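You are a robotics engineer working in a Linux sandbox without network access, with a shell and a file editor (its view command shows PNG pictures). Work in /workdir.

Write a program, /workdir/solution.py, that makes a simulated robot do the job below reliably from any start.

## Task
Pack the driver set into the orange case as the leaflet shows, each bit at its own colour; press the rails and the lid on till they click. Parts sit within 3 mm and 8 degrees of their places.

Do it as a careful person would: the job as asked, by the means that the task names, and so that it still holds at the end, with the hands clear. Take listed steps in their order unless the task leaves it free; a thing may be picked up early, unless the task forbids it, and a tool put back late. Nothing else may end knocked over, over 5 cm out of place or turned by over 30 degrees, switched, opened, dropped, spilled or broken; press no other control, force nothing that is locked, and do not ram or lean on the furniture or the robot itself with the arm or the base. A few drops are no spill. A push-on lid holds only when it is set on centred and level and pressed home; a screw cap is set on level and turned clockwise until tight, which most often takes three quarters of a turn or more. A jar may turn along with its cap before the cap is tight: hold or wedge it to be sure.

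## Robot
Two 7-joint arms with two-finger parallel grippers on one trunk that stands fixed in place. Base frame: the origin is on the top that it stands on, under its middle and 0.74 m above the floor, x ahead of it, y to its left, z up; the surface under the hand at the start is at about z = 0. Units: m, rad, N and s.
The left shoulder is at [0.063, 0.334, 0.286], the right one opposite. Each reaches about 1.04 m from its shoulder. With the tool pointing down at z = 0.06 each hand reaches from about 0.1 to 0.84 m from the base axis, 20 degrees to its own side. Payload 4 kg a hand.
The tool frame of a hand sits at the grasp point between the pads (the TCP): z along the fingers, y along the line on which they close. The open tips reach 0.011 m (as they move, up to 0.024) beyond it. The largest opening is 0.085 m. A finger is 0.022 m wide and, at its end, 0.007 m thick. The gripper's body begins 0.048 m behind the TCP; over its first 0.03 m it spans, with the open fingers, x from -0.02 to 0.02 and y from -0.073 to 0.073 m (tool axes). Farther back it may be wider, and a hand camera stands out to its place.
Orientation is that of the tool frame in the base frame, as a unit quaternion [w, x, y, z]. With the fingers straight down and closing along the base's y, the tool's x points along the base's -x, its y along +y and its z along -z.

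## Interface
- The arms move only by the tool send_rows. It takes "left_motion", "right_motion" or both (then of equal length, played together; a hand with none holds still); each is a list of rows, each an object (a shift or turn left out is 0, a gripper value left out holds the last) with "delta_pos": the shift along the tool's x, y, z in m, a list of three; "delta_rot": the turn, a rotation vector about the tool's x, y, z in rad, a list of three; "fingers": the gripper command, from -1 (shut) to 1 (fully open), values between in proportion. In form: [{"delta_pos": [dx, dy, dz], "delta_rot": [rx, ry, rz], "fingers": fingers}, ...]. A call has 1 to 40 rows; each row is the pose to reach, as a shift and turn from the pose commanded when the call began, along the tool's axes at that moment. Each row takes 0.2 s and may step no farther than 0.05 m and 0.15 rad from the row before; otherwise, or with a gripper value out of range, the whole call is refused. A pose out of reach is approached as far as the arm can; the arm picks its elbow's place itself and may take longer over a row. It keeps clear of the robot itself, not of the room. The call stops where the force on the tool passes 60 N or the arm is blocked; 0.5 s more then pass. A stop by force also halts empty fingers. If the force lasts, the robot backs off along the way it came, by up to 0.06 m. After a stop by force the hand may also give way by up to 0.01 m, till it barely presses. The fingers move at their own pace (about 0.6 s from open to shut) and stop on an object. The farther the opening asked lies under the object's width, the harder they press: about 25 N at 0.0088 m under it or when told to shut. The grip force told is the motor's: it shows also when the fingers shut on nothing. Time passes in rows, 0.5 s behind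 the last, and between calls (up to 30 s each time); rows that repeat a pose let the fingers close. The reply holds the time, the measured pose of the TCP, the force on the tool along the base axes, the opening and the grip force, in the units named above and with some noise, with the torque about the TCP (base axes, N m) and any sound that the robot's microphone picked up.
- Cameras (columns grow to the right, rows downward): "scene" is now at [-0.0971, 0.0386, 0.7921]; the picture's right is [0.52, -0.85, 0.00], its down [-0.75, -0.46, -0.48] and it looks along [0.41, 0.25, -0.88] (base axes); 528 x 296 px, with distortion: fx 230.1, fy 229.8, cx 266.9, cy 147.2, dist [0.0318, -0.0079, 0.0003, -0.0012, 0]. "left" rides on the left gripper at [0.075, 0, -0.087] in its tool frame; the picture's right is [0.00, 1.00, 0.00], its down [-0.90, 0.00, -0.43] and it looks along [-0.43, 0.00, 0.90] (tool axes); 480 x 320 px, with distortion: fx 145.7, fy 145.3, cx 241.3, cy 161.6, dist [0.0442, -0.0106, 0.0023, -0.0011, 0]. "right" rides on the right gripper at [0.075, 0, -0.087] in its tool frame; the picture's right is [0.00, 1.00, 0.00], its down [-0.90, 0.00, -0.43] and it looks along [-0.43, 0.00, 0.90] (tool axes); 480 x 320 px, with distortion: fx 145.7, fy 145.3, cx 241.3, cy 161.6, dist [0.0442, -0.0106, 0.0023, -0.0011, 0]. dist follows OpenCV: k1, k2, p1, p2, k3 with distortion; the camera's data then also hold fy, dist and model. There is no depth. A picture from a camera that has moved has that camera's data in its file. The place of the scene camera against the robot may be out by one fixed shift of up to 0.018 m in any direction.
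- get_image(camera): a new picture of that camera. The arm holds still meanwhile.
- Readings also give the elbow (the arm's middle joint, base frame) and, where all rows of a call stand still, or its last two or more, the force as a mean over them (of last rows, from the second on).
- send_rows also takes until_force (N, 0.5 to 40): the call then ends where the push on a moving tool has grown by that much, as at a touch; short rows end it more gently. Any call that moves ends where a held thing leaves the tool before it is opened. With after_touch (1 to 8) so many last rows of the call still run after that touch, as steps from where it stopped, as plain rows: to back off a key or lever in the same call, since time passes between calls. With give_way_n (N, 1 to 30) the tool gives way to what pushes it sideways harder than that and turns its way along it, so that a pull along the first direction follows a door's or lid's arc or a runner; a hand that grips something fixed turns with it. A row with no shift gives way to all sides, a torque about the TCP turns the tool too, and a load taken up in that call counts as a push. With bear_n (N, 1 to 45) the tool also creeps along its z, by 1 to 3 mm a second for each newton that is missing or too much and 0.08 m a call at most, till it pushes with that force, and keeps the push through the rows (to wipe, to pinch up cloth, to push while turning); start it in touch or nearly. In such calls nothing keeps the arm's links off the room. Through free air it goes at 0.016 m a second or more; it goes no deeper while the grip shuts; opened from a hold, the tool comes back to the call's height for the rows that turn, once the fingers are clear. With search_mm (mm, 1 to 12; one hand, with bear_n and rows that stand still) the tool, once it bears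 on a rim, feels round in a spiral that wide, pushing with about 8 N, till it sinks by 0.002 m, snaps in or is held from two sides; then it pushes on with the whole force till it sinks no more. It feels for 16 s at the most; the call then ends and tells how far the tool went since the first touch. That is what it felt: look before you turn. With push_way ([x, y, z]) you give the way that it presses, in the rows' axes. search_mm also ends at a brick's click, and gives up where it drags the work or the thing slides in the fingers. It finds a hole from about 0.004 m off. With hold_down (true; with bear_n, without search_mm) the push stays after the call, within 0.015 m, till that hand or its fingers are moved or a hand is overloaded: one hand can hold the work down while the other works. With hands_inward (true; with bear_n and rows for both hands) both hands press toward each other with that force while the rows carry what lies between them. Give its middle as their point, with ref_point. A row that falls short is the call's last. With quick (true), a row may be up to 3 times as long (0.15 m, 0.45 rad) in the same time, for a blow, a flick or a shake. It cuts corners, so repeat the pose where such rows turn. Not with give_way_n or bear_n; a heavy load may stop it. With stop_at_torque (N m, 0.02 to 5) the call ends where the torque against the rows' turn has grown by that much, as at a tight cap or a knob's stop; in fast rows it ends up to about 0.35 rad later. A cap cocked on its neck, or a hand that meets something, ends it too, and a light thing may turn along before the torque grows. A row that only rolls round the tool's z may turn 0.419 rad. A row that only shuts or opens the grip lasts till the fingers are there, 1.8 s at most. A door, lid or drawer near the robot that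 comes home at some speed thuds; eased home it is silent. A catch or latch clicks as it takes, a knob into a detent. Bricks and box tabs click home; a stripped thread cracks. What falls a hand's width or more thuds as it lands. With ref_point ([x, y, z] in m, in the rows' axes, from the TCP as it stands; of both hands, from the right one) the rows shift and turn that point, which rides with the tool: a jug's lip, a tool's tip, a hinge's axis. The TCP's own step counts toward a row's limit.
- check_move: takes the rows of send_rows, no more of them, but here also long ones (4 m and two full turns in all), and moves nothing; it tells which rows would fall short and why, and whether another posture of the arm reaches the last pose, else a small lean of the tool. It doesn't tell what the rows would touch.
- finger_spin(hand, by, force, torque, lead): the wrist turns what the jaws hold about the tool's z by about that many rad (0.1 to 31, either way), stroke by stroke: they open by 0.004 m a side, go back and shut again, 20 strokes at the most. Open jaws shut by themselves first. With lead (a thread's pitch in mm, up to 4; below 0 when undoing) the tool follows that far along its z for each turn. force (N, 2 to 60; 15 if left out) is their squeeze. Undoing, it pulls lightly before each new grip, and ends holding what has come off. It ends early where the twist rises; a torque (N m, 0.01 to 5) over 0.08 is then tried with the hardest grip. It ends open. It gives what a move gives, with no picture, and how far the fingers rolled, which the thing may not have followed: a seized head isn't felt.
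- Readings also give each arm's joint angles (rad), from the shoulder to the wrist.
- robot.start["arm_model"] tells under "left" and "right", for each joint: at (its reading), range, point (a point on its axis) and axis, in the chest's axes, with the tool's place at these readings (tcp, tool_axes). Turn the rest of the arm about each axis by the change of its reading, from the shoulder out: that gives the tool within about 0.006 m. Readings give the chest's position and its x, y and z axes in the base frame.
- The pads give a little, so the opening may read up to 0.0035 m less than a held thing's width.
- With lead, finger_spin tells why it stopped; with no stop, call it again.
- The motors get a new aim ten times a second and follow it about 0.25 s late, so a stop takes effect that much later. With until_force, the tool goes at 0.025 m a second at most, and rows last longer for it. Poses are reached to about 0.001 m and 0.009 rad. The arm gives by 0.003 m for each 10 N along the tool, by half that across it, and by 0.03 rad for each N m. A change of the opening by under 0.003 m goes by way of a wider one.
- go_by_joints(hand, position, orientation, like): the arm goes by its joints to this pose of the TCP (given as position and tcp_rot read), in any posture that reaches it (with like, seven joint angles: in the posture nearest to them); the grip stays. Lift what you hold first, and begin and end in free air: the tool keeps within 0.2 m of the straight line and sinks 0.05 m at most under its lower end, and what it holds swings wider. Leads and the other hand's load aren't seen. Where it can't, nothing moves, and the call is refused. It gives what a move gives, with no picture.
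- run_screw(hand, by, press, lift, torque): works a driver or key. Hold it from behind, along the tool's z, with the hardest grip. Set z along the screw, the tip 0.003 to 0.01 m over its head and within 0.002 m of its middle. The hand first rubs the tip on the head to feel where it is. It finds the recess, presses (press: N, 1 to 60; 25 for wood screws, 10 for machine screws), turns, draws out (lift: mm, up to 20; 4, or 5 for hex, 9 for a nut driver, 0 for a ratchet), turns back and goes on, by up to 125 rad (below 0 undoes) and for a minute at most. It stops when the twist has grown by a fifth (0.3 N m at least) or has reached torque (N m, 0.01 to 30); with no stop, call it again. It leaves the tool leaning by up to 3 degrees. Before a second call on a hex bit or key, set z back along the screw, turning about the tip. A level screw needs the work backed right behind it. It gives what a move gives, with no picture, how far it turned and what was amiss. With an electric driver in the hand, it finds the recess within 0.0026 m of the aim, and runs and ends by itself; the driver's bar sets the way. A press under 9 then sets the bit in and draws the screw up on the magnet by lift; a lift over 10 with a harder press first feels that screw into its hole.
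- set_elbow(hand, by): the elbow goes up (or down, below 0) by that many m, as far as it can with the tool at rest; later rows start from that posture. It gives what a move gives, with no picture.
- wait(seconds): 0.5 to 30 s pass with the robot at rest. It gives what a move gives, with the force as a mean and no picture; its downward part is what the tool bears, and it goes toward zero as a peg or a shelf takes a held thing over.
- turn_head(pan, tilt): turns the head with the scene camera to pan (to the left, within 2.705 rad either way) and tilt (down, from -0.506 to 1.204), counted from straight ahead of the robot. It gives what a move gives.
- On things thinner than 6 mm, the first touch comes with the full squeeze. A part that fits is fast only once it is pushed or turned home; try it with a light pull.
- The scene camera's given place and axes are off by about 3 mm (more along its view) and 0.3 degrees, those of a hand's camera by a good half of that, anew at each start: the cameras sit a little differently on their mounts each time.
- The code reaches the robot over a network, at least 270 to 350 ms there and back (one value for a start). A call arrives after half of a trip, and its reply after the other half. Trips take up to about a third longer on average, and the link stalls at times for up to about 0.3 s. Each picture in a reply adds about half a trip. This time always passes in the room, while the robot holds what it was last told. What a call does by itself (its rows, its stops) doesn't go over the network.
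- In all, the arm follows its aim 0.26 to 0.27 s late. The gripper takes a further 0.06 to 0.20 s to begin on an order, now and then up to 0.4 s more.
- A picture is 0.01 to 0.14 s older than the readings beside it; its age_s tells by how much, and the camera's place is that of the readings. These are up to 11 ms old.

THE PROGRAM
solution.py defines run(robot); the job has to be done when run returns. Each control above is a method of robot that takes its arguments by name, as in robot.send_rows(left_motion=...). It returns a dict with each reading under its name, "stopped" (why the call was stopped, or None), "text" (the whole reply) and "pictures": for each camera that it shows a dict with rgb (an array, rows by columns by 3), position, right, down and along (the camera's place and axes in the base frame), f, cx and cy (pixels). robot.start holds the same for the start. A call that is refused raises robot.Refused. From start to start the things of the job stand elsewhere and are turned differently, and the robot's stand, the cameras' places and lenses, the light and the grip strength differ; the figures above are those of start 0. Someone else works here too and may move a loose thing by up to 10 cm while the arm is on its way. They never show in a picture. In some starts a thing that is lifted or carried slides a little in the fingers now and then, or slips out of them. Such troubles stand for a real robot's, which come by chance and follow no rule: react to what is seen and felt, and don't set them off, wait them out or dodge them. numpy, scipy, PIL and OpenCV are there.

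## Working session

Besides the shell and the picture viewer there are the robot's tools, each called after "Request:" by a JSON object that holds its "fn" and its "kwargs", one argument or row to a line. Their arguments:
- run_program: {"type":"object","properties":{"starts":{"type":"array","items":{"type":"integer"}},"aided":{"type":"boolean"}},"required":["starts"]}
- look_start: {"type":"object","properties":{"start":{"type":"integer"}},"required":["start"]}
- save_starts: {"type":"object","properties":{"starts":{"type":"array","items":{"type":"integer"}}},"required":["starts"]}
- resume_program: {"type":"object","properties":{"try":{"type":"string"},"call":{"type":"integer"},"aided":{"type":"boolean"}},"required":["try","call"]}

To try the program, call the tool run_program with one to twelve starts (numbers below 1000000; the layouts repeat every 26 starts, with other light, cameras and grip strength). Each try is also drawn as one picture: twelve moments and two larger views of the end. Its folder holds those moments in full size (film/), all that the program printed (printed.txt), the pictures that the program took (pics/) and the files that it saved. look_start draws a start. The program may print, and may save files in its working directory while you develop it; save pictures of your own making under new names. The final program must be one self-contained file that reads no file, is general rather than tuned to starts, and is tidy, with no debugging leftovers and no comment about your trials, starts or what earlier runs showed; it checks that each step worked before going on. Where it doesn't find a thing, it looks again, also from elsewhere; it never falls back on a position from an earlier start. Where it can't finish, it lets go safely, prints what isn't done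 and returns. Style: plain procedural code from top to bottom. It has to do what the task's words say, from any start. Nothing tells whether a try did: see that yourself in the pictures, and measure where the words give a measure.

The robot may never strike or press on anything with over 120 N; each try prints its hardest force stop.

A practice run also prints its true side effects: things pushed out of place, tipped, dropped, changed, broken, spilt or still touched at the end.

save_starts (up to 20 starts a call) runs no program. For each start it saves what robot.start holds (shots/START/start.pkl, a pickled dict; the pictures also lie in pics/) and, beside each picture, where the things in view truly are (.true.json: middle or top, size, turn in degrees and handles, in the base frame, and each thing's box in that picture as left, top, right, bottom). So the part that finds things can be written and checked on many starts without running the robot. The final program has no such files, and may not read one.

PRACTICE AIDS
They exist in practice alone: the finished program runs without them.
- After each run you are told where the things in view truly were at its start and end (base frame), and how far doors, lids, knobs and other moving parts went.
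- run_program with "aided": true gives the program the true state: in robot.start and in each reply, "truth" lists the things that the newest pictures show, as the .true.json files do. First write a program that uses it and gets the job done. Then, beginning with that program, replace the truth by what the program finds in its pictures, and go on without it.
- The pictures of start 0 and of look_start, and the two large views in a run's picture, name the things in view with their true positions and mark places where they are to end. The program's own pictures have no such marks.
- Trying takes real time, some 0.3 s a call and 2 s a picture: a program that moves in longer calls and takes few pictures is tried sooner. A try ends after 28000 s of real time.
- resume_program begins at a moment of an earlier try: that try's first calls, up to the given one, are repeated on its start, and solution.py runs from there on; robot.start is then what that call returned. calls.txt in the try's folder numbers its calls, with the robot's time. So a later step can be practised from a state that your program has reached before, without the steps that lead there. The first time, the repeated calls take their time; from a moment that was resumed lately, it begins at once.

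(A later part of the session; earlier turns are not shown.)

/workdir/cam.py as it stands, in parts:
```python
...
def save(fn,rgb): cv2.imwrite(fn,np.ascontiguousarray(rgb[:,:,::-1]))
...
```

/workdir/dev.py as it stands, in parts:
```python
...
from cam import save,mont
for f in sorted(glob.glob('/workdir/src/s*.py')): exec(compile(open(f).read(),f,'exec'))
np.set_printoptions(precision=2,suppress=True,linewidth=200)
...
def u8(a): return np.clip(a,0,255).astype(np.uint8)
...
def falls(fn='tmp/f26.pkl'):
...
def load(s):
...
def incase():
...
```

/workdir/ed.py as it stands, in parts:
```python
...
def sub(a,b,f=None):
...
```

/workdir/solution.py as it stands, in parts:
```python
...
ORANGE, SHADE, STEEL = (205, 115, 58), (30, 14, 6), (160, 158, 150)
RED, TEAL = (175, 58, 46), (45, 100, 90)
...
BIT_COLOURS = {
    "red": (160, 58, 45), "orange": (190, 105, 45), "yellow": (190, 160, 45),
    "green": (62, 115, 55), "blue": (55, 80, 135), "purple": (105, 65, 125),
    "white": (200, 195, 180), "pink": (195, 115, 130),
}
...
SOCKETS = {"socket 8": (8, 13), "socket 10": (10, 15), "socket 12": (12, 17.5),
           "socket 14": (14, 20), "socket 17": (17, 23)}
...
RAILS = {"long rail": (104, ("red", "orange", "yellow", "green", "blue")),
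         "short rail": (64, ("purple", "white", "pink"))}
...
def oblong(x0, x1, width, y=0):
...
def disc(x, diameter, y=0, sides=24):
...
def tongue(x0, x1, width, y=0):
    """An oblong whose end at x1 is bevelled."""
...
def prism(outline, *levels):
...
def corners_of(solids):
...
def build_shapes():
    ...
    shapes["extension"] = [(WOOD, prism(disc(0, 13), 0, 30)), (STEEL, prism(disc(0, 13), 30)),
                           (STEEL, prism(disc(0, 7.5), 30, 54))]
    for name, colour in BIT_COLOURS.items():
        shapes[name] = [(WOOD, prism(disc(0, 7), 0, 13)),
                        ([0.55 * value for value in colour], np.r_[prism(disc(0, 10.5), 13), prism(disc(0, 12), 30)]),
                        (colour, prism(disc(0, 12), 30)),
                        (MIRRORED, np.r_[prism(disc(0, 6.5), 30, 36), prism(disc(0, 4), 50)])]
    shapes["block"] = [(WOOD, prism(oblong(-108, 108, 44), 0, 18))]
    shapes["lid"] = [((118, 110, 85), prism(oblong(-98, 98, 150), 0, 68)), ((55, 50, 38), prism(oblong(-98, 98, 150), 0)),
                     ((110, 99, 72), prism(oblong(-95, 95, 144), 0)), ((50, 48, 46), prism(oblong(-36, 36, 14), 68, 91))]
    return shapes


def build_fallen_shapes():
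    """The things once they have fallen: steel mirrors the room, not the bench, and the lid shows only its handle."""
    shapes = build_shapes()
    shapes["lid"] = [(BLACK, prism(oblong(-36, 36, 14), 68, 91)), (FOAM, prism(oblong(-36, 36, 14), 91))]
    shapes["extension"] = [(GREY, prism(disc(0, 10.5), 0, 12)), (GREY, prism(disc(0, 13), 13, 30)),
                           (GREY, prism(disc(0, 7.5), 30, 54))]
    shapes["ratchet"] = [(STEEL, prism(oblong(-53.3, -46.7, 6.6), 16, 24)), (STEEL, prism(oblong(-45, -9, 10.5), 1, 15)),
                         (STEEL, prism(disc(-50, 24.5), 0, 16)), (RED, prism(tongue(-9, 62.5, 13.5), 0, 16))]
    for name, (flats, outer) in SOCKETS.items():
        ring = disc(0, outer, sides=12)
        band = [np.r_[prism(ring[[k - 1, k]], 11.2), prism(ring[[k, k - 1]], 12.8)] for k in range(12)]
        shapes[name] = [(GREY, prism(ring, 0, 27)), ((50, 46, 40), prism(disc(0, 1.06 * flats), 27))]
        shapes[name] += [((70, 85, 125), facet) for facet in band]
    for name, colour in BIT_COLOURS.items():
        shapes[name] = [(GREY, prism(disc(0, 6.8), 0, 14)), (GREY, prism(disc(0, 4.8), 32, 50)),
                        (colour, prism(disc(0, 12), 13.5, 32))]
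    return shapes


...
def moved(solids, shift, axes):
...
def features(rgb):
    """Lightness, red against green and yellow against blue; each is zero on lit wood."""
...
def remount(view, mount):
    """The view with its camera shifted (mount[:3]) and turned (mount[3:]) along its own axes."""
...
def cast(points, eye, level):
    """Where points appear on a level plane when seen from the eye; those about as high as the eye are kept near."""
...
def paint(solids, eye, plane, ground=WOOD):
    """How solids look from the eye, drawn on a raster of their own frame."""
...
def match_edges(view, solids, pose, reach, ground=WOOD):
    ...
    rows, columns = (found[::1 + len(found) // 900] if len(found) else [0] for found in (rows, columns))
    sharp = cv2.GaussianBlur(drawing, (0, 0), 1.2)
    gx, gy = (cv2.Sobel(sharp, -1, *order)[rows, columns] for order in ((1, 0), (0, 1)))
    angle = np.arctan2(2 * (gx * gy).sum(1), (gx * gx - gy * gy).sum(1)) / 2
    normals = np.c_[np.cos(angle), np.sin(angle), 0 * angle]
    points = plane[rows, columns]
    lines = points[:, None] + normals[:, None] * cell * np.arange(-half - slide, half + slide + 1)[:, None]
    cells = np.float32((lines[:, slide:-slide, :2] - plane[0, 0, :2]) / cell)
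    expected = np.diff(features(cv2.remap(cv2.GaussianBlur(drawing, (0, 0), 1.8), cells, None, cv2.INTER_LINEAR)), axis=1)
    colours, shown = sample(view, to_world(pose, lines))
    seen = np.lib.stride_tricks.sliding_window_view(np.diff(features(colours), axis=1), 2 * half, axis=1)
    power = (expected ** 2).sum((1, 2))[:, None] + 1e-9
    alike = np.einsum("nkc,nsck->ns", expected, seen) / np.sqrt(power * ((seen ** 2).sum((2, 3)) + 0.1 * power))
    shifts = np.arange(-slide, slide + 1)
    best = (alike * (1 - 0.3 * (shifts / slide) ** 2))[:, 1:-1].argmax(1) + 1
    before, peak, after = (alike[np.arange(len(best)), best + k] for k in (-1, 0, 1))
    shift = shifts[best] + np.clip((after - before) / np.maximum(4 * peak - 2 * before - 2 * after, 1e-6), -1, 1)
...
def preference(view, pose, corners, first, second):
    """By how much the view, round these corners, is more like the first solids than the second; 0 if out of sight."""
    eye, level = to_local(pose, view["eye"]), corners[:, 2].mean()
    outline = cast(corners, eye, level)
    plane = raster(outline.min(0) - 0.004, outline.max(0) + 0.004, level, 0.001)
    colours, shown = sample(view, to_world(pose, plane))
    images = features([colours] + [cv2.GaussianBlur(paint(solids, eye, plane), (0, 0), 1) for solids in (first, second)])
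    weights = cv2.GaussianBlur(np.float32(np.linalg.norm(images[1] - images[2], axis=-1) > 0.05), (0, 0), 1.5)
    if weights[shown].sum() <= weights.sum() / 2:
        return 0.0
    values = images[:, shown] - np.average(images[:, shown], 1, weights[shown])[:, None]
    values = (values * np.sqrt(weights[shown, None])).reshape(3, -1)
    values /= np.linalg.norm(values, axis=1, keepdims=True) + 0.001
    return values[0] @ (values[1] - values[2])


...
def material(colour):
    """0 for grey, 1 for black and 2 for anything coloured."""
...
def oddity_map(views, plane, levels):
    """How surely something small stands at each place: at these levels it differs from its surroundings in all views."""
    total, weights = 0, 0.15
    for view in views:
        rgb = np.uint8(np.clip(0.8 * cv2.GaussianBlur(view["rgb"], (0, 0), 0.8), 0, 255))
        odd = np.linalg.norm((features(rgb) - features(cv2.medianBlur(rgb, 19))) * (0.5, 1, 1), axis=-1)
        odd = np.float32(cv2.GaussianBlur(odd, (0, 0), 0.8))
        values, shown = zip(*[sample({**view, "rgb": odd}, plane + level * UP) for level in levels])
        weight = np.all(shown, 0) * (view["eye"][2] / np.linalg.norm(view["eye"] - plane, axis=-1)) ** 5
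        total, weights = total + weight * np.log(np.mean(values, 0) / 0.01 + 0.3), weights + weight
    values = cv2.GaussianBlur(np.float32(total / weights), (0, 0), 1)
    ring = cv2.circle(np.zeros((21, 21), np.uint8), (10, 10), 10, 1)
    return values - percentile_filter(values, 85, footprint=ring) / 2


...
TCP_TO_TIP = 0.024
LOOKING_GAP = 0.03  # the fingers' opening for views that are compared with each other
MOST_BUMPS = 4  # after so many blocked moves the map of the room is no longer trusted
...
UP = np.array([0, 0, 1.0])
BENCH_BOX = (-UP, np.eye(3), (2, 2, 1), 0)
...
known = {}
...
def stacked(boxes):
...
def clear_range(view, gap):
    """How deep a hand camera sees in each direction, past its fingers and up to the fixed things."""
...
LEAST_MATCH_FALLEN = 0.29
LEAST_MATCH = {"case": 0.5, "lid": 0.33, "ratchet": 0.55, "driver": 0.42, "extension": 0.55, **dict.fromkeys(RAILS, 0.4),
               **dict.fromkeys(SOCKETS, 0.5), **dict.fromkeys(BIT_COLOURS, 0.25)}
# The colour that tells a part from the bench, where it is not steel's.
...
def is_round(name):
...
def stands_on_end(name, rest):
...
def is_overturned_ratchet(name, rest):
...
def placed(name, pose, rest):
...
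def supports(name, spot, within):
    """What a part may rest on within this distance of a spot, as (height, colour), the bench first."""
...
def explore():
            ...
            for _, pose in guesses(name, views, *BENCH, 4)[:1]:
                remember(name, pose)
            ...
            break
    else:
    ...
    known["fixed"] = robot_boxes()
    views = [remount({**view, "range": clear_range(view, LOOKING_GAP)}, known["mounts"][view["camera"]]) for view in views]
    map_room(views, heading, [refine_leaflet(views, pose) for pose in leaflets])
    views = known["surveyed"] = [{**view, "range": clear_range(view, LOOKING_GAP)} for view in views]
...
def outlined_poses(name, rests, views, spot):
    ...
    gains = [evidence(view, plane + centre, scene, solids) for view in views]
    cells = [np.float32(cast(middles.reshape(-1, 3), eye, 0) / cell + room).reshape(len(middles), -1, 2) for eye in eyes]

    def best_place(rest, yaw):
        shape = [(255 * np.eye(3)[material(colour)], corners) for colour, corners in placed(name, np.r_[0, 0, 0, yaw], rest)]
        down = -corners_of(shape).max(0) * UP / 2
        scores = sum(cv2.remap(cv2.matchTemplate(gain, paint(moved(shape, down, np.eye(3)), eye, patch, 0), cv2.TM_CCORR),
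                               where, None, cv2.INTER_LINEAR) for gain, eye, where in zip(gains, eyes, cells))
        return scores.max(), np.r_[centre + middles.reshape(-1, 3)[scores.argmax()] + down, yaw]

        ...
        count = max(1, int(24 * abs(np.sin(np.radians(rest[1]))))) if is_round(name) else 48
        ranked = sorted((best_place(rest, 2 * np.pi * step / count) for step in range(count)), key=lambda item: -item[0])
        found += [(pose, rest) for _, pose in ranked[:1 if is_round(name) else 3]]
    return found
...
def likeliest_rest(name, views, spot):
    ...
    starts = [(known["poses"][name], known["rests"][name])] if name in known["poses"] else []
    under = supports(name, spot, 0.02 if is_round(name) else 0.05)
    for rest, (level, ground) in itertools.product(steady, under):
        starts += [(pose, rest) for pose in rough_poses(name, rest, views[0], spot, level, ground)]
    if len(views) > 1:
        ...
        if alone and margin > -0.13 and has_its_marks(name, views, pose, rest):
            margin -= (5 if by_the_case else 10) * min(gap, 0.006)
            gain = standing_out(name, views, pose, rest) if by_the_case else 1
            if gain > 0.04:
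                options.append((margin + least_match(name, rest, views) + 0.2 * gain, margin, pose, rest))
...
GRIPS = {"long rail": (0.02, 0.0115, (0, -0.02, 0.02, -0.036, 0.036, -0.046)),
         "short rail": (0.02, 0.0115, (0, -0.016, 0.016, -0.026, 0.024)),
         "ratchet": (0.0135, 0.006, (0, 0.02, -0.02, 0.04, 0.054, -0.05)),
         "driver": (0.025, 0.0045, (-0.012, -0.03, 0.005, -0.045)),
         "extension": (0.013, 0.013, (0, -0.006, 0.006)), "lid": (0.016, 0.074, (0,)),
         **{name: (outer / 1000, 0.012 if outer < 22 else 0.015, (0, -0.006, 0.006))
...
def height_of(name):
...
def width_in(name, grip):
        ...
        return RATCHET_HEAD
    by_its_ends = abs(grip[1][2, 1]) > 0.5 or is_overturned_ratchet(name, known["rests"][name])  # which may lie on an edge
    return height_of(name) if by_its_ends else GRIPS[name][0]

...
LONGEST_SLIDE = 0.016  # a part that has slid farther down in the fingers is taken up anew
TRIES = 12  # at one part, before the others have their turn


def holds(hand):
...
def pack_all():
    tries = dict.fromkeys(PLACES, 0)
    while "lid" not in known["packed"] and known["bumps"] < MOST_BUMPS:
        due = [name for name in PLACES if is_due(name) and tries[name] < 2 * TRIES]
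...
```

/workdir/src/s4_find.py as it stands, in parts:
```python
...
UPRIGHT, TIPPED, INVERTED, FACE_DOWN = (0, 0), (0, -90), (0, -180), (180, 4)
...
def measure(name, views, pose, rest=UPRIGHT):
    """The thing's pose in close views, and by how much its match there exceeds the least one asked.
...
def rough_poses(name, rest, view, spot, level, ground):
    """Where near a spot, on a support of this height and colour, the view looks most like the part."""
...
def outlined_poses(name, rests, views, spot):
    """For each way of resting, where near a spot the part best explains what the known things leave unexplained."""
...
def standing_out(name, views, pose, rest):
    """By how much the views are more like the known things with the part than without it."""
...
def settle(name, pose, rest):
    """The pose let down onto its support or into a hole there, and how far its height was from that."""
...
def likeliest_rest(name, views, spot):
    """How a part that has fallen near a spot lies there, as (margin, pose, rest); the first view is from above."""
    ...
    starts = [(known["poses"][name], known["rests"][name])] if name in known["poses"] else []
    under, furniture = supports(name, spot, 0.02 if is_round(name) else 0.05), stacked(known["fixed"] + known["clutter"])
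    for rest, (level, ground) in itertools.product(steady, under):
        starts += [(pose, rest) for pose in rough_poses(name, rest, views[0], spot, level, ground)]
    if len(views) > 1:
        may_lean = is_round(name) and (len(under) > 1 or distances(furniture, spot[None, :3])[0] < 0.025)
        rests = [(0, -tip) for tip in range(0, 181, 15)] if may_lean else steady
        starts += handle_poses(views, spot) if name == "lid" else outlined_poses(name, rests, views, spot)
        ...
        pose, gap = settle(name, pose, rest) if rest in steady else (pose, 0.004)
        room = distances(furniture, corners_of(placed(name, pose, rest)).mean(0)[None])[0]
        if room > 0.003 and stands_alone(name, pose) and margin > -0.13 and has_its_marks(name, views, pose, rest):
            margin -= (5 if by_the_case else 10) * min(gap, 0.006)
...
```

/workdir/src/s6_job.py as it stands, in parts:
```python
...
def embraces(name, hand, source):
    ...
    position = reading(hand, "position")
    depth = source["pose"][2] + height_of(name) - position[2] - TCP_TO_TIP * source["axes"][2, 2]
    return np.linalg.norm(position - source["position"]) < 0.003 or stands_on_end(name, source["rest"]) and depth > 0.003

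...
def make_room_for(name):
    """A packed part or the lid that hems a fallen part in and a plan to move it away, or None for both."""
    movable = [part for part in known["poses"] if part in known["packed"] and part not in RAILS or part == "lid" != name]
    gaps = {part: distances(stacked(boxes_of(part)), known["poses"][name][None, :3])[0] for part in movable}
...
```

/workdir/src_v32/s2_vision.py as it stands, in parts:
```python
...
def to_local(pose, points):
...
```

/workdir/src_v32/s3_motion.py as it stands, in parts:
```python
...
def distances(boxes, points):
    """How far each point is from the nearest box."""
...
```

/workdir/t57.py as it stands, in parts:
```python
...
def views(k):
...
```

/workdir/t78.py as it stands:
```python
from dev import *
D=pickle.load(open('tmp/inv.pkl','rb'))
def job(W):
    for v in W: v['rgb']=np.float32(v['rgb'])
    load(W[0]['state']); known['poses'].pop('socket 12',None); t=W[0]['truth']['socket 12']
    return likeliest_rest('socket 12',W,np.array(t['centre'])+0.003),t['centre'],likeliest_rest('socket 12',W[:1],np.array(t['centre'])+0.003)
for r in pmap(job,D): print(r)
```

```bash
cd /workdir && export OMP_NUM_THREADS=1 && python - <<'E'
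from ed import *
sub('''            margin -= (5 if by_the_case else 10) * min(gap, 0.006)
''','''            margin -= (5 if by_the_case else 10) * min(gap, 0.006)
            margin -= 0.1 * (name in SOCKETS and stands_on_end(name, rest))  # any glint looks a little like its end
''')
sub('''    shapes["lid"] = [((118, 110, 85), prism(oblong(-98, 98, 150), 0, 68)), ((55, 50, 38), prism(oblong(-98, 98, 150), 0)),
                     ((110, 99, 72), prism(oblong(-95, 95, 144), 0)), ((50, 48, 46), prism(oblong(-36, 36, 14), 68, 91))]''','''    shapes["lid"] = [((118, 110, 85), prism(oblong(-98, 98, 150), 0, 68)),
                     ((55, 50, 38), prism(oblong(-98, 98, 150), 0)), ((110, 99, 72), prism(oblong(-95, 95, 144), 0)),
                     ((50, 48, 46), prism(oblong(-36, 36, 14), 68, 91))]''')
sub('''    shapes["ratchet"] = [(STEEL, prism(oblong(-53.3, -46.7, 6.6), 16, 24)), (STEEL, prism(oblong(-45, -9, 10.5), 1, 15)),
                         (STEEL, prism(disc(-50, 24.5), 0, 16)), (RED, prism(tongue(-9, 62.5, 13.5), 0, 16))]''','''    shapes["ratchet"] = [(STEEL, prism(oblong(-53.3, -46.7, 6.6), 16, 24)),
                         (STEEL, prism(oblong(-45, -9, 10.5), 1, 15)), (STEEL, prism(disc(-50, 24.5), 0, 16)),
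                         (RED, prism(tongue(-9, 62.5, 13.5), 0, 16))]''')
sub('''    expected = np.diff(features(cv2.remap(cv2.GaussianBlur(drawing, (0, 0), 1.8), cells, None, cv2.INTER_LINEAR)), axis=1)''','''    blurred = cv2.GaussianBlur(drawing, (0, 0), 1.8)
    expected = np.diff(features(cv2.remap(blurred, cells, None, cv2.INTER_LINEAR)), axis=1)''')
sub('''    images = features([colours] + [cv2.GaussianBlur(paint(solids, eye, plane), (0, 0), 1) for solids in (first, second)])''','''    drawings = [cv2.GaussianBlur(paint(solids, eye, plane), (0, 0), 1) for solids in (first, second)]
    images = features([colours] + drawings)''')
sub('''"""How surely something small stands at each place: at these levels it differs from its surroundings in all views."""''','''"""How surely something small stands at each place: at these levels it stands out in all views."""''')
sub('''LEAST_MATCH = {"case": 0.5, "lid": 0.33, "ratchet": 0.55, "driver": 0.42, "extension": 0.55, **dict.fromkeys(RAILS, 0.4),
               **dict.fromkeys(SOCKETS, 0.5), **dict.fromkeys(BIT_COLOURS, 0.25)}''','''LEAST_MATCH = {"case": 0.5, "lid": 0.33, "ratchet": 0.55, "driver": 0.42, "extension": 0.55,
               **dict.fromkeys(RAILS, 0.4), **dict.fromkeys(SOCKETS, 0.5), **dict.fromkeys(BIT_COLOURS, 0.25)}''')
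sub('''    views = [remount({**view, "range": clear_range(view, LOOKING_GAP)}, known["mounts"][view["camera"]]) for view in views]''','''    views = [remount({**view, "range": clear_range(view, LOOKING_GAP)}, known["mounts"][view["camera"]])
             for view in views]''')
sub('''    cells = [np.float32(cast(middles.reshape(-1, 3), eye, 0) / cell + room).reshape(len(middles), -1, 2) for eye in eyes]
''','''    cells = [np.float32(cast(middles.reshape(-1, 3), eye, 0) / cell + room).reshape(len(middles), -1, 2)
             for eye in eyes]
''')
sub('''        shape = [(255 * np.eye(3)[material(colour)], corners) for colour, corners in placed(name, np.r_[0, 0, 0, yaw], rest)]
        down = -corners_of(shape).max(0) * UP / 2
        scores = sum(cv2.remap(cv2.matchTemplate(gain, paint(moved(shape, down, np.eye(3)), eye, patch, 0), cv2.TM_CCORR),
''','''        turned = placed(name, np.r_[0, 0, 0, yaw], rest)
        down = -corners_of(turned).max(0) * UP / 2
        shape = [(255 * np.eye(3)[material(colour)], corners + down) for colour, corners in turned]
        scores = sum(cv2.remap(cv2.matchTemplate(gain, paint(shape, eye, patch, 0), cv2.TM_CCORR),
''')
sub('''        ranked = sorted((best_place(rest, 2 * np.pi * step / count) for step in range(count)), key=lambda item: -item[0])
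        found += [(pose, rest) for _, pose in ranked[:1 if is_round(name) else 3]]''','''        places = [best_place(rest, 2 * np.pi * step / count) for step in range(count)]
        found += [(pose, rest) for _, pose in sorted(places, key=lambda item: -item[0])[:1 if is_round(name) else 3]]''')
sub('''    under, furniture = supports(name, spot, 0.02 if is_round(name) else 0.05), stacked(known["fixed"] + known["clutter"])
''','''    under = supports(name, spot, 0.02 if is_round(name) else 0.05)
    furniture = stacked(known["fixed"] + known["clutter"])
''')
sub('''    by_its_ends = abs(grip[1][2, 1]) > 0.5 or is_overturned_ratchet(name, known["rests"][name])  # which may lie on an edge
    return height_of(name) if by_its_ends else GRIPS[name][0]''','''    may_lie_on_edge = is_overturned_ratchet(name, known["rests"][name])
    return height_of(name) if abs(grip[1][2, 1]) > 0.5 or may_lie_on_edge else GRIPS[name][0]''')
sub('''    depth = source["pose"][2] + height_of(name) - position[2] - TCP_TO_TIP * source["axes"][2, 2]
    return np.linalg.norm(position - source["position"]) < 0.003 or stands_on_end(name, source["rest"]) and depth > 0.003''','''    if np.linalg.norm(position - source["position"]) < 0.003:
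        return True
    tips = position + TCP_TO_TIP * source["axes"][:, 2]
    return stands_on_end(name, source["rest"]) and tips[2] < source["pose"][2] + height_of(name) - 0.003''')
sub('''    movable = [part for part in known["poses"] if part in known["packed"] and part not in RAILS or part == "lid" != name]''','''    movable = [part for part in (*known["packed"], "lid") if part in known["poses"] and part not in (*RAILS, name)]''')
E
python lint.py; (python t74.py; python t72.py s; python t78.py | cut -c1-100) 2>&1 | tail; cat src/s*.py > solution.py; cp -r src src_v33
```

```text
unused ['run'] twice []
2030
80 46 lid m0.07 e[ 0  6 -1] t0/11 1 | 76 orange m0.18 e[0 0 0] t150/105 1
15 s8 m0.05 e7,3 t29/0 9s | 29 s10 m0.04 e3,-0 t89/90 8s | 36 s12 m0.02 e3,2 t105/123 9s | 48 s17 m0.08 e3,1 t75/90 9s | 93 s10 m-0.10 e20,4 t89/54 6s
bad 5 of 38 152
((np.float64(0.1716680151735087), array([0.41, 0.3 , 0.  , 0.  ]), (0, -180)), [0.408, 0.3, 0.014], 
((np.float64(0.2380010984888791), array([ 0.29, -0.08,  0.  ,  0.  ]), (0, -180)), [0.29, -0.084, 0.
((np.float64(0.22740973189359662), array([0.33, 0.26, 0.01, 0.  ]), (0, -180)), [0.331, 0.257, 0.024
```

```bash
cd /workdir && export OMP_NUM_THREADS=1 && sed -i "s#glob.glob('/workdir/src/s\*.py')): exec#glob.glob('/workdir/%s/s*.py'%__import__('os').environ.get('SRC','src'))): exec#" dev.py && SRC=src_v32 python t72.py 15,93 && SRC=src_v32 python t74.py orange && python t72.py 15,93
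```

```text
93 s10 m-0.10 e20,4 t89/54 7s
bad 1 of 2 9
6 
15 s8 m0.05 e7,3 t29/0 8s | 93 s10 m-0.10 e20,4 t89/54 6s
bad 2 of 2 8
```

```bash
cd /workdir && export OMP_NUM_THREADS=1 && cat > t82.py <<'E'
from dev import *
import dev,builtins
def mx(o,*a,**k):
    if isinstance(o,list) and o and isinstance(o[0],tuple) and len(o[0])==4 and o[0][2] is None:
        seen=set()
        for x in sorted(o,key=lambda x:-x[0]):
            if x[3] not in seen and len(seen)<4: seen.add(x[3]); print('   %.2f %.2f'%x[:2],x[2],x[3])
    return builtins.max(o,*a,**k)
dev.max=mx; np.set_printoptions(precision=3)
d=incase()[15]; load(d['state']); n=d['name']; known['poses'].pop(n,None); print(d['spot'],to_local(known['poses']['case'],d['spot'])); likeliest_rest(n,d['views'],d['spot']+np.random.default_rng(15).normal(0,0.004,3))
f=falls()[76]; load(f['state']); n=f['name']; known['poses'].pop(n,None); c=np.array(f['t']['centre']); print(c,f['t']['tilt'],distances(stacked(known['fixed']),c[None]),distances(stacked(known['clutter']),c[None])); likeliest_rest(n,f['close'],c+np.random.default_rng(76).normal(0,0.004,3))
E
python t82.py
```

```text
[0.377 0.25  0.034] [-0.09   0.037  0.034]
   0.36 0.05 [0.37  0.248 0.022 3.437] (0, -30)
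   -1.00 -1.00 None None
[0.44  0.129 0.008] 105 [0.086] [0.003]
   0.63 0.18 [ 0.44   0.129 -0.015  5.842] (0, -150)
   0.38 -0.00 [0.44  0.128 0.    0.   ] (0, 0)
   -1.00 -1.00 None None
```

```bash
cd /workdir && export OMP_NUM_THREADS=1 && cat > t83.py <<'E'
from dev import *
import dev
np.set_printoptions(precision=4)
d=incase()[15]; load(d['state']); n=d['name']; known['poses'].pop(n,None); V=d['views']; spot=d['spot']+np.random.default_rng(15).normal(0,0.004,3)
S=[p for l,g in supports(n,spot,0.02) for p in rough_poses(n,UPRIGHT,V[0],spot,l,g)]+[p for p,r in outlined_poses(n,[UPRIGHT],V,spot)]+[np.r_[d['spot'][:2],0.02,0]]
for s in S:
    p,m=measure(n,V,s); p2,gap=settle(n,p,UPRIGHT); print(s,p,'%.2f'%m,gap,standing_out(n,V,p2,UPRIGHT))
E
python t83.py; SRC=src_v32 python t83.py
```

```text
[0.3763 0.2493 0.     0.    ] [0.3764 0.2501 0.0009 0.    ] -0.08 0.004560295926442517 -0.13305795
[0.3763 0.2513 0.02   0.    ] [0.3764 0.2504 0.0209 0.    ] 0.36 0.0004594789352656281 0.03562394
[0.3763 0.2513 0.032  0.    ] [0.3764 0.251  0.022  0.    ] -0.03 0.000985099992512761 0.018297222
[0.3759 0.2499 0.0235 0.    ] [0.3764 0.2504 0.0209 0.    ] 0.36 0.0004591991537281591 0.035979364
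[0.377 0.25  0.02  0.   ] [0.3764 0.2504 0.0209 0.    ] 0.36 0.00045925266781898094 0.04057547
[0.3763 0.2493 0.     0.    ] [0.3764 0.2501 0.0009 0.    ] -0.09 0.004571049391799403 -0.13297744
[0.3763 0.2513 0.02   0.    ] [0.3764 0.2504 0.0209 0.    ] 0.36 0.0004448240307998695 0.03584901
[0.3763 0.2513 0.032  0.    ] [0.3765 0.2511 0.0228 0.    ] -0.11 0.0013900529933137135 0.0011872932
[0.3759 0.2499 0.0235 0.    ] [0.3764 0.2504 0.0209 0.    ] 0.36 0.0004421864780285757 0.041432735
[0.377 0.25  0.02  0.   ] [0.3764 0.2504 0.0209 0.    ] 0.36 0.00044323995863354906 0.03641363
```

```bash
cd /workdir && export OMP_NUM_THREADS=1 && python - <<'E'
from ed import *
sub('''            margin -= (5 if by_the_case else 10) * min(gap, 0.006)
            margin -= 0.1 * (name in SOCKETS and stands_on_end(name, rest))  # any glint looks a little like its end
            gain = standing_out(name, views, pose, rest) if by_the_case else 1
            if gain > 0.04:''','''            margin -= (5 if by_the_case else 10) * min(gap, 0.006)
            gain = standing_out(name, views, pose, rest) if by_the_case else 1
            if name in SOCKETS and stands_on_end(name, rest):  # its sides mirror the ground, but its end shows sharply
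                margin, gain = margin - 0.1, gain + 0.1
            if gain > 0.04:''')
sub('''    furniture = stacked(known["fixed"] + known["clutter"])
''','''    furniture = stacked([BENCH_BOX, *known["fixed"], *known["clutter"]])
''')
sub('''        may_lean = is_round(name) and (len(under) > 1 or distances(furniture, spot[None, :3])[0] < 0.025)
        rests = [(0, -tip) for tip in range(0, 181, 15)] if may_lean else steady''','''        may_lean = len(under) > 1 or distances(stacked(known["fixed"]), spot[None, :3])[0] < 0.025
        rests = [(0, -tip) for tip in range(0, 181, 15)] if is_round(name) and may_lean else steady''')
E
python lint.py; python t72.py s; python t74.py orange; cat src/s*.py > solution.py; rm -r src_v33; cp -r src src_v33
```

```text
unused ['run'] twice []
2031
29 s10 m0.04 e3,-0 t89/90 7s | 36 s12 m0.02 e3,2 t105/123 7s | 48 s17 m0.08 e3,1 t75/90 8s | 93 s10 m-0.10 e20,4 t89/54 6s
bad 4 of 38 135
6 76 orange m-0.00 e[ 0  0 17] t0/105 1
```

```bash
cd /workdir && export OMP_NUM_THREADS=1 && python - <<'E'
from dev import *
f=falls()[76]; load(f['state']); print(f.get('run'),[np.r_[b[0][:2],2*b[2]].round(2).tolist() for b in known['clutter']],known['poses']['case'],known['poses']['block'])
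save('tmp/a.png',u8(f['close'][0]['rgb'])[:220])
E
grep -h EXPLORED runs/032*/printed.txt runs/029*/printed.txt | sed 's/.*clutter//; s/0\././g; s/ //g' | cut -c1-200
```

```text
016_start7 [[0.45, -0.67, 0.09, 0.05, 0.07], [0.37, -0.53, 0.06, 0.11, 0.14], [0.51, 0.08, 0.03, 0.03, 0.02], [0.09, 0.1, 0.03, 0.03, 0.02], [0.26, 0.35, 0.03, 0.03, 0.02], [0.57, -0.14, 0.03, 0.03, 0.02], [0.21, 0.15, 0.03, 0.03, 0.02], [0.34, -0.01, 0.03, 0.03, 0.02], [0.46, 0.14, 0.03, 0.03, 0.02]] [ 0.36  0.25 -0.    4.92] [0.47 0.01 0.   1.58]
[[.31,-.82,.04,.07,.08],[.3,-.73,.03,.01,.05],[.34,-.67,.02,.02,.04],[.29,-.58,.04,.04,.08],[.09,.1,.03,.02,.06]]
[[.37,-.63,.06,.12,.09],[.38,-.52,.02,.03,.12],[.29,-.51,.02,.02,.03],[.34,-.43,.04,.05,.09],[.26,-.03,.03,.02,.04]]
[[.37,-.66,.05,.06,.11],[.37,-.59,.05,.04,.11],[.38,-.52,.02,.02,.04],[.34,-.43,.04,.05,.09]]
[[.34,-.33,.04,.05,.08],[.61,.03,.02,.02,.03]]
[[.37,-.63,.06,.12,.09],[.38,-.52,.02,.02,.09],[.29,-.51,.02,.02,.03],[.34,-.43,.04,.05,.1],[.15,.25,.02,.02,.03]]
[[.37,-.45,.05,.11,.12],[.38,-.32,.02,.02,.04],[.33,-.23,.03,.06,.07]]
[[.37,-.53,.06,.12,.14],[.38,-.42,.02,.02,.04],[.29,-.41,.02,.02,.03],[.34,-.34,.05,.06,.08],[.44,-.18,.03,.01,.03]]
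[[.37,-.64,.06,.14,.12],[.38,-.52,.02,.03,.05],[.29,-.52,.02,.02,.04],[.34,-.43,.05,.05,.1],[.4,-.23,.02,.02,.04]]
[[.37,-.64,.06,.14,.14],[.38,-.52,.02,.02,.04],[.29,-.51,.02,.02,.04],[.34,-.43,.05,.05,.09],[.1,.02,.02,.04,.03]]
[[.32,-.67,.06,.12,.1],[.33,-.57,.02,.03,.07],[.24,-.56,.02,.03,.04],[.29,-.48,.05,.05,.09],[.42,-.04,.02,.02,.02]]
[[.34,-.33,.04,.05,.08]]
[[.32,-.58,.06,.12,.1],[.33,-.48,.02,.02,.06],[.24,-.46,.02,.03,.04],[.29,-.39,.04,.07,.1],[.32,.01,.02,.04,.05]]
```

View /workdir/tmp/a.png

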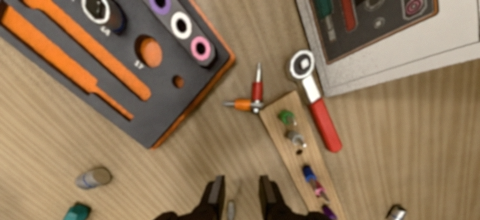

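```bash
cd /workdir && export OMP_NUM_THREADS=1 && python - <<'E'
from ed import *
sub('''        room = distances(furniture, corners_of(placed(name, pose, rest)).mean(0)[None])[0]
        if room > 0.003 and stands_alone''','''        margin -= 0.18 * (distances(furniture, corners_of(placed(name, pose, rest)).mean(0)[None])[0] < 0.003)
        if stands_alone''')
E
python lint.py; python t74.py orange; cat src/s*.py > solution.py; rm -r src_v33; cp -r src src_v33; grep -n "^def likeliest_rest" -A30 solution.py
```

```text
unused ['run'] twice []
2031
6 
1314:def likeliest_rest(name, views, spot):
1315-    """How a part that has fallen near a spot lies there, as (margin, pose, rest); the first view is from above."""
1316-    steady, by_the_case = [UPRIGHT] + FALLEN_RESTS[name], may_touch_case(name, spot)
1317-    starts = [(known["poses"][name], known["rests"][name])] if name in known["poses"] else []
1318-    under = supports(name, spot, 0.02 if is_round(name) else 0.05)
1319-    furniture = stacked([BENCH_BOX, *known["fixed"], *known["clutter"]])
1320-    for rest, (level, ground) in itertools.product(steady, under):
1321-        starts += [(pose, rest) for pose in rough_poses(name, rest, views[0], spot, level, ground)]
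1322-    if len(views) > 1:
1323-        may_lean = len(under) > 1 or distances(stacked(known["fixed"]), spot[None, :3])[0] < 0.025
1324-        rests = [(0, -tip) for tip in range(0, 181, 15)] if is_round(name) and may_lean else steady
1325-        starts += handle_poses(views, spot) if name == "lid" else outlined_poses(name, rests, views, spot)
1326-    options = [(-1.0, -1.0, None, None)]
1327-    for start, rest in starts:
1328-        pose, margin = measure(name, views, start, rest)
1329-        pose, gap = settle(name, pose, rest) if rest in steady else (pose, 0.004)
1330-        margin -= 0.18 * (distances(furniture, corners_of(placed(name, pose, rest)).mean(0)[None])[0] < 0.003)
1331-        if stands_alone(name, pose) and margin > -0.13 and has_its_marks(name, views, pose, rest):
1332-            margin -= (5 if by_the_case else 10) * min(gap, 0.006)
1333-            gain = standing_out(name, views, pose, rest) if by_the_case else 1
1334-            if name in SOCKETS and stands_on_end(name, rest):  # its sides mirror the ground, but its end shows sharply
1335-                margin, gain = margin - 0.1, gain + 0.1
1336-            if gain > 0.04:
1337-                options.append((margin + least_match(name, rest, views) + 0.2 * gain, margin, pose, rest))
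1338-    return max(options, key=lambda option: option[0])[1:]
1339-
1340-
1341-def examine(name, spot):
1342-    """Look at a spot from above and from four sides for a part that may rest there in any way."""
1343-    for _ in range(2):
1344-        pose = np.r_[spot[:2], supports(name, spot, 0)[-1][0]]
```

```bash
cd /workdir && python - <<'E'
from ed import *
sub('''TRIES = 12  # at one part, before the others have their turn
''','''TRIES = 12  # at one part, before the others have their turn
PATIENCE = 5400  # no new try is begun after so many seconds
''')
sub('''    while "lid" not in known["packed"] and known["bumps"] < MOST_BUMPS:''','''    while "lid" not in known["packed"] and known["bumps"] < MOST_BUMPS and known["readings"]["clock"] < PATIENCE:''')
E
python lint.py; cat src/s*.py > solution.py; rm -r src_v33; cp -r src src_v33; df -h /workdir | tail -1
```

```text
unused ['run'] twice []
2032
/dev/vda        252G   23G   59G  28% /
```

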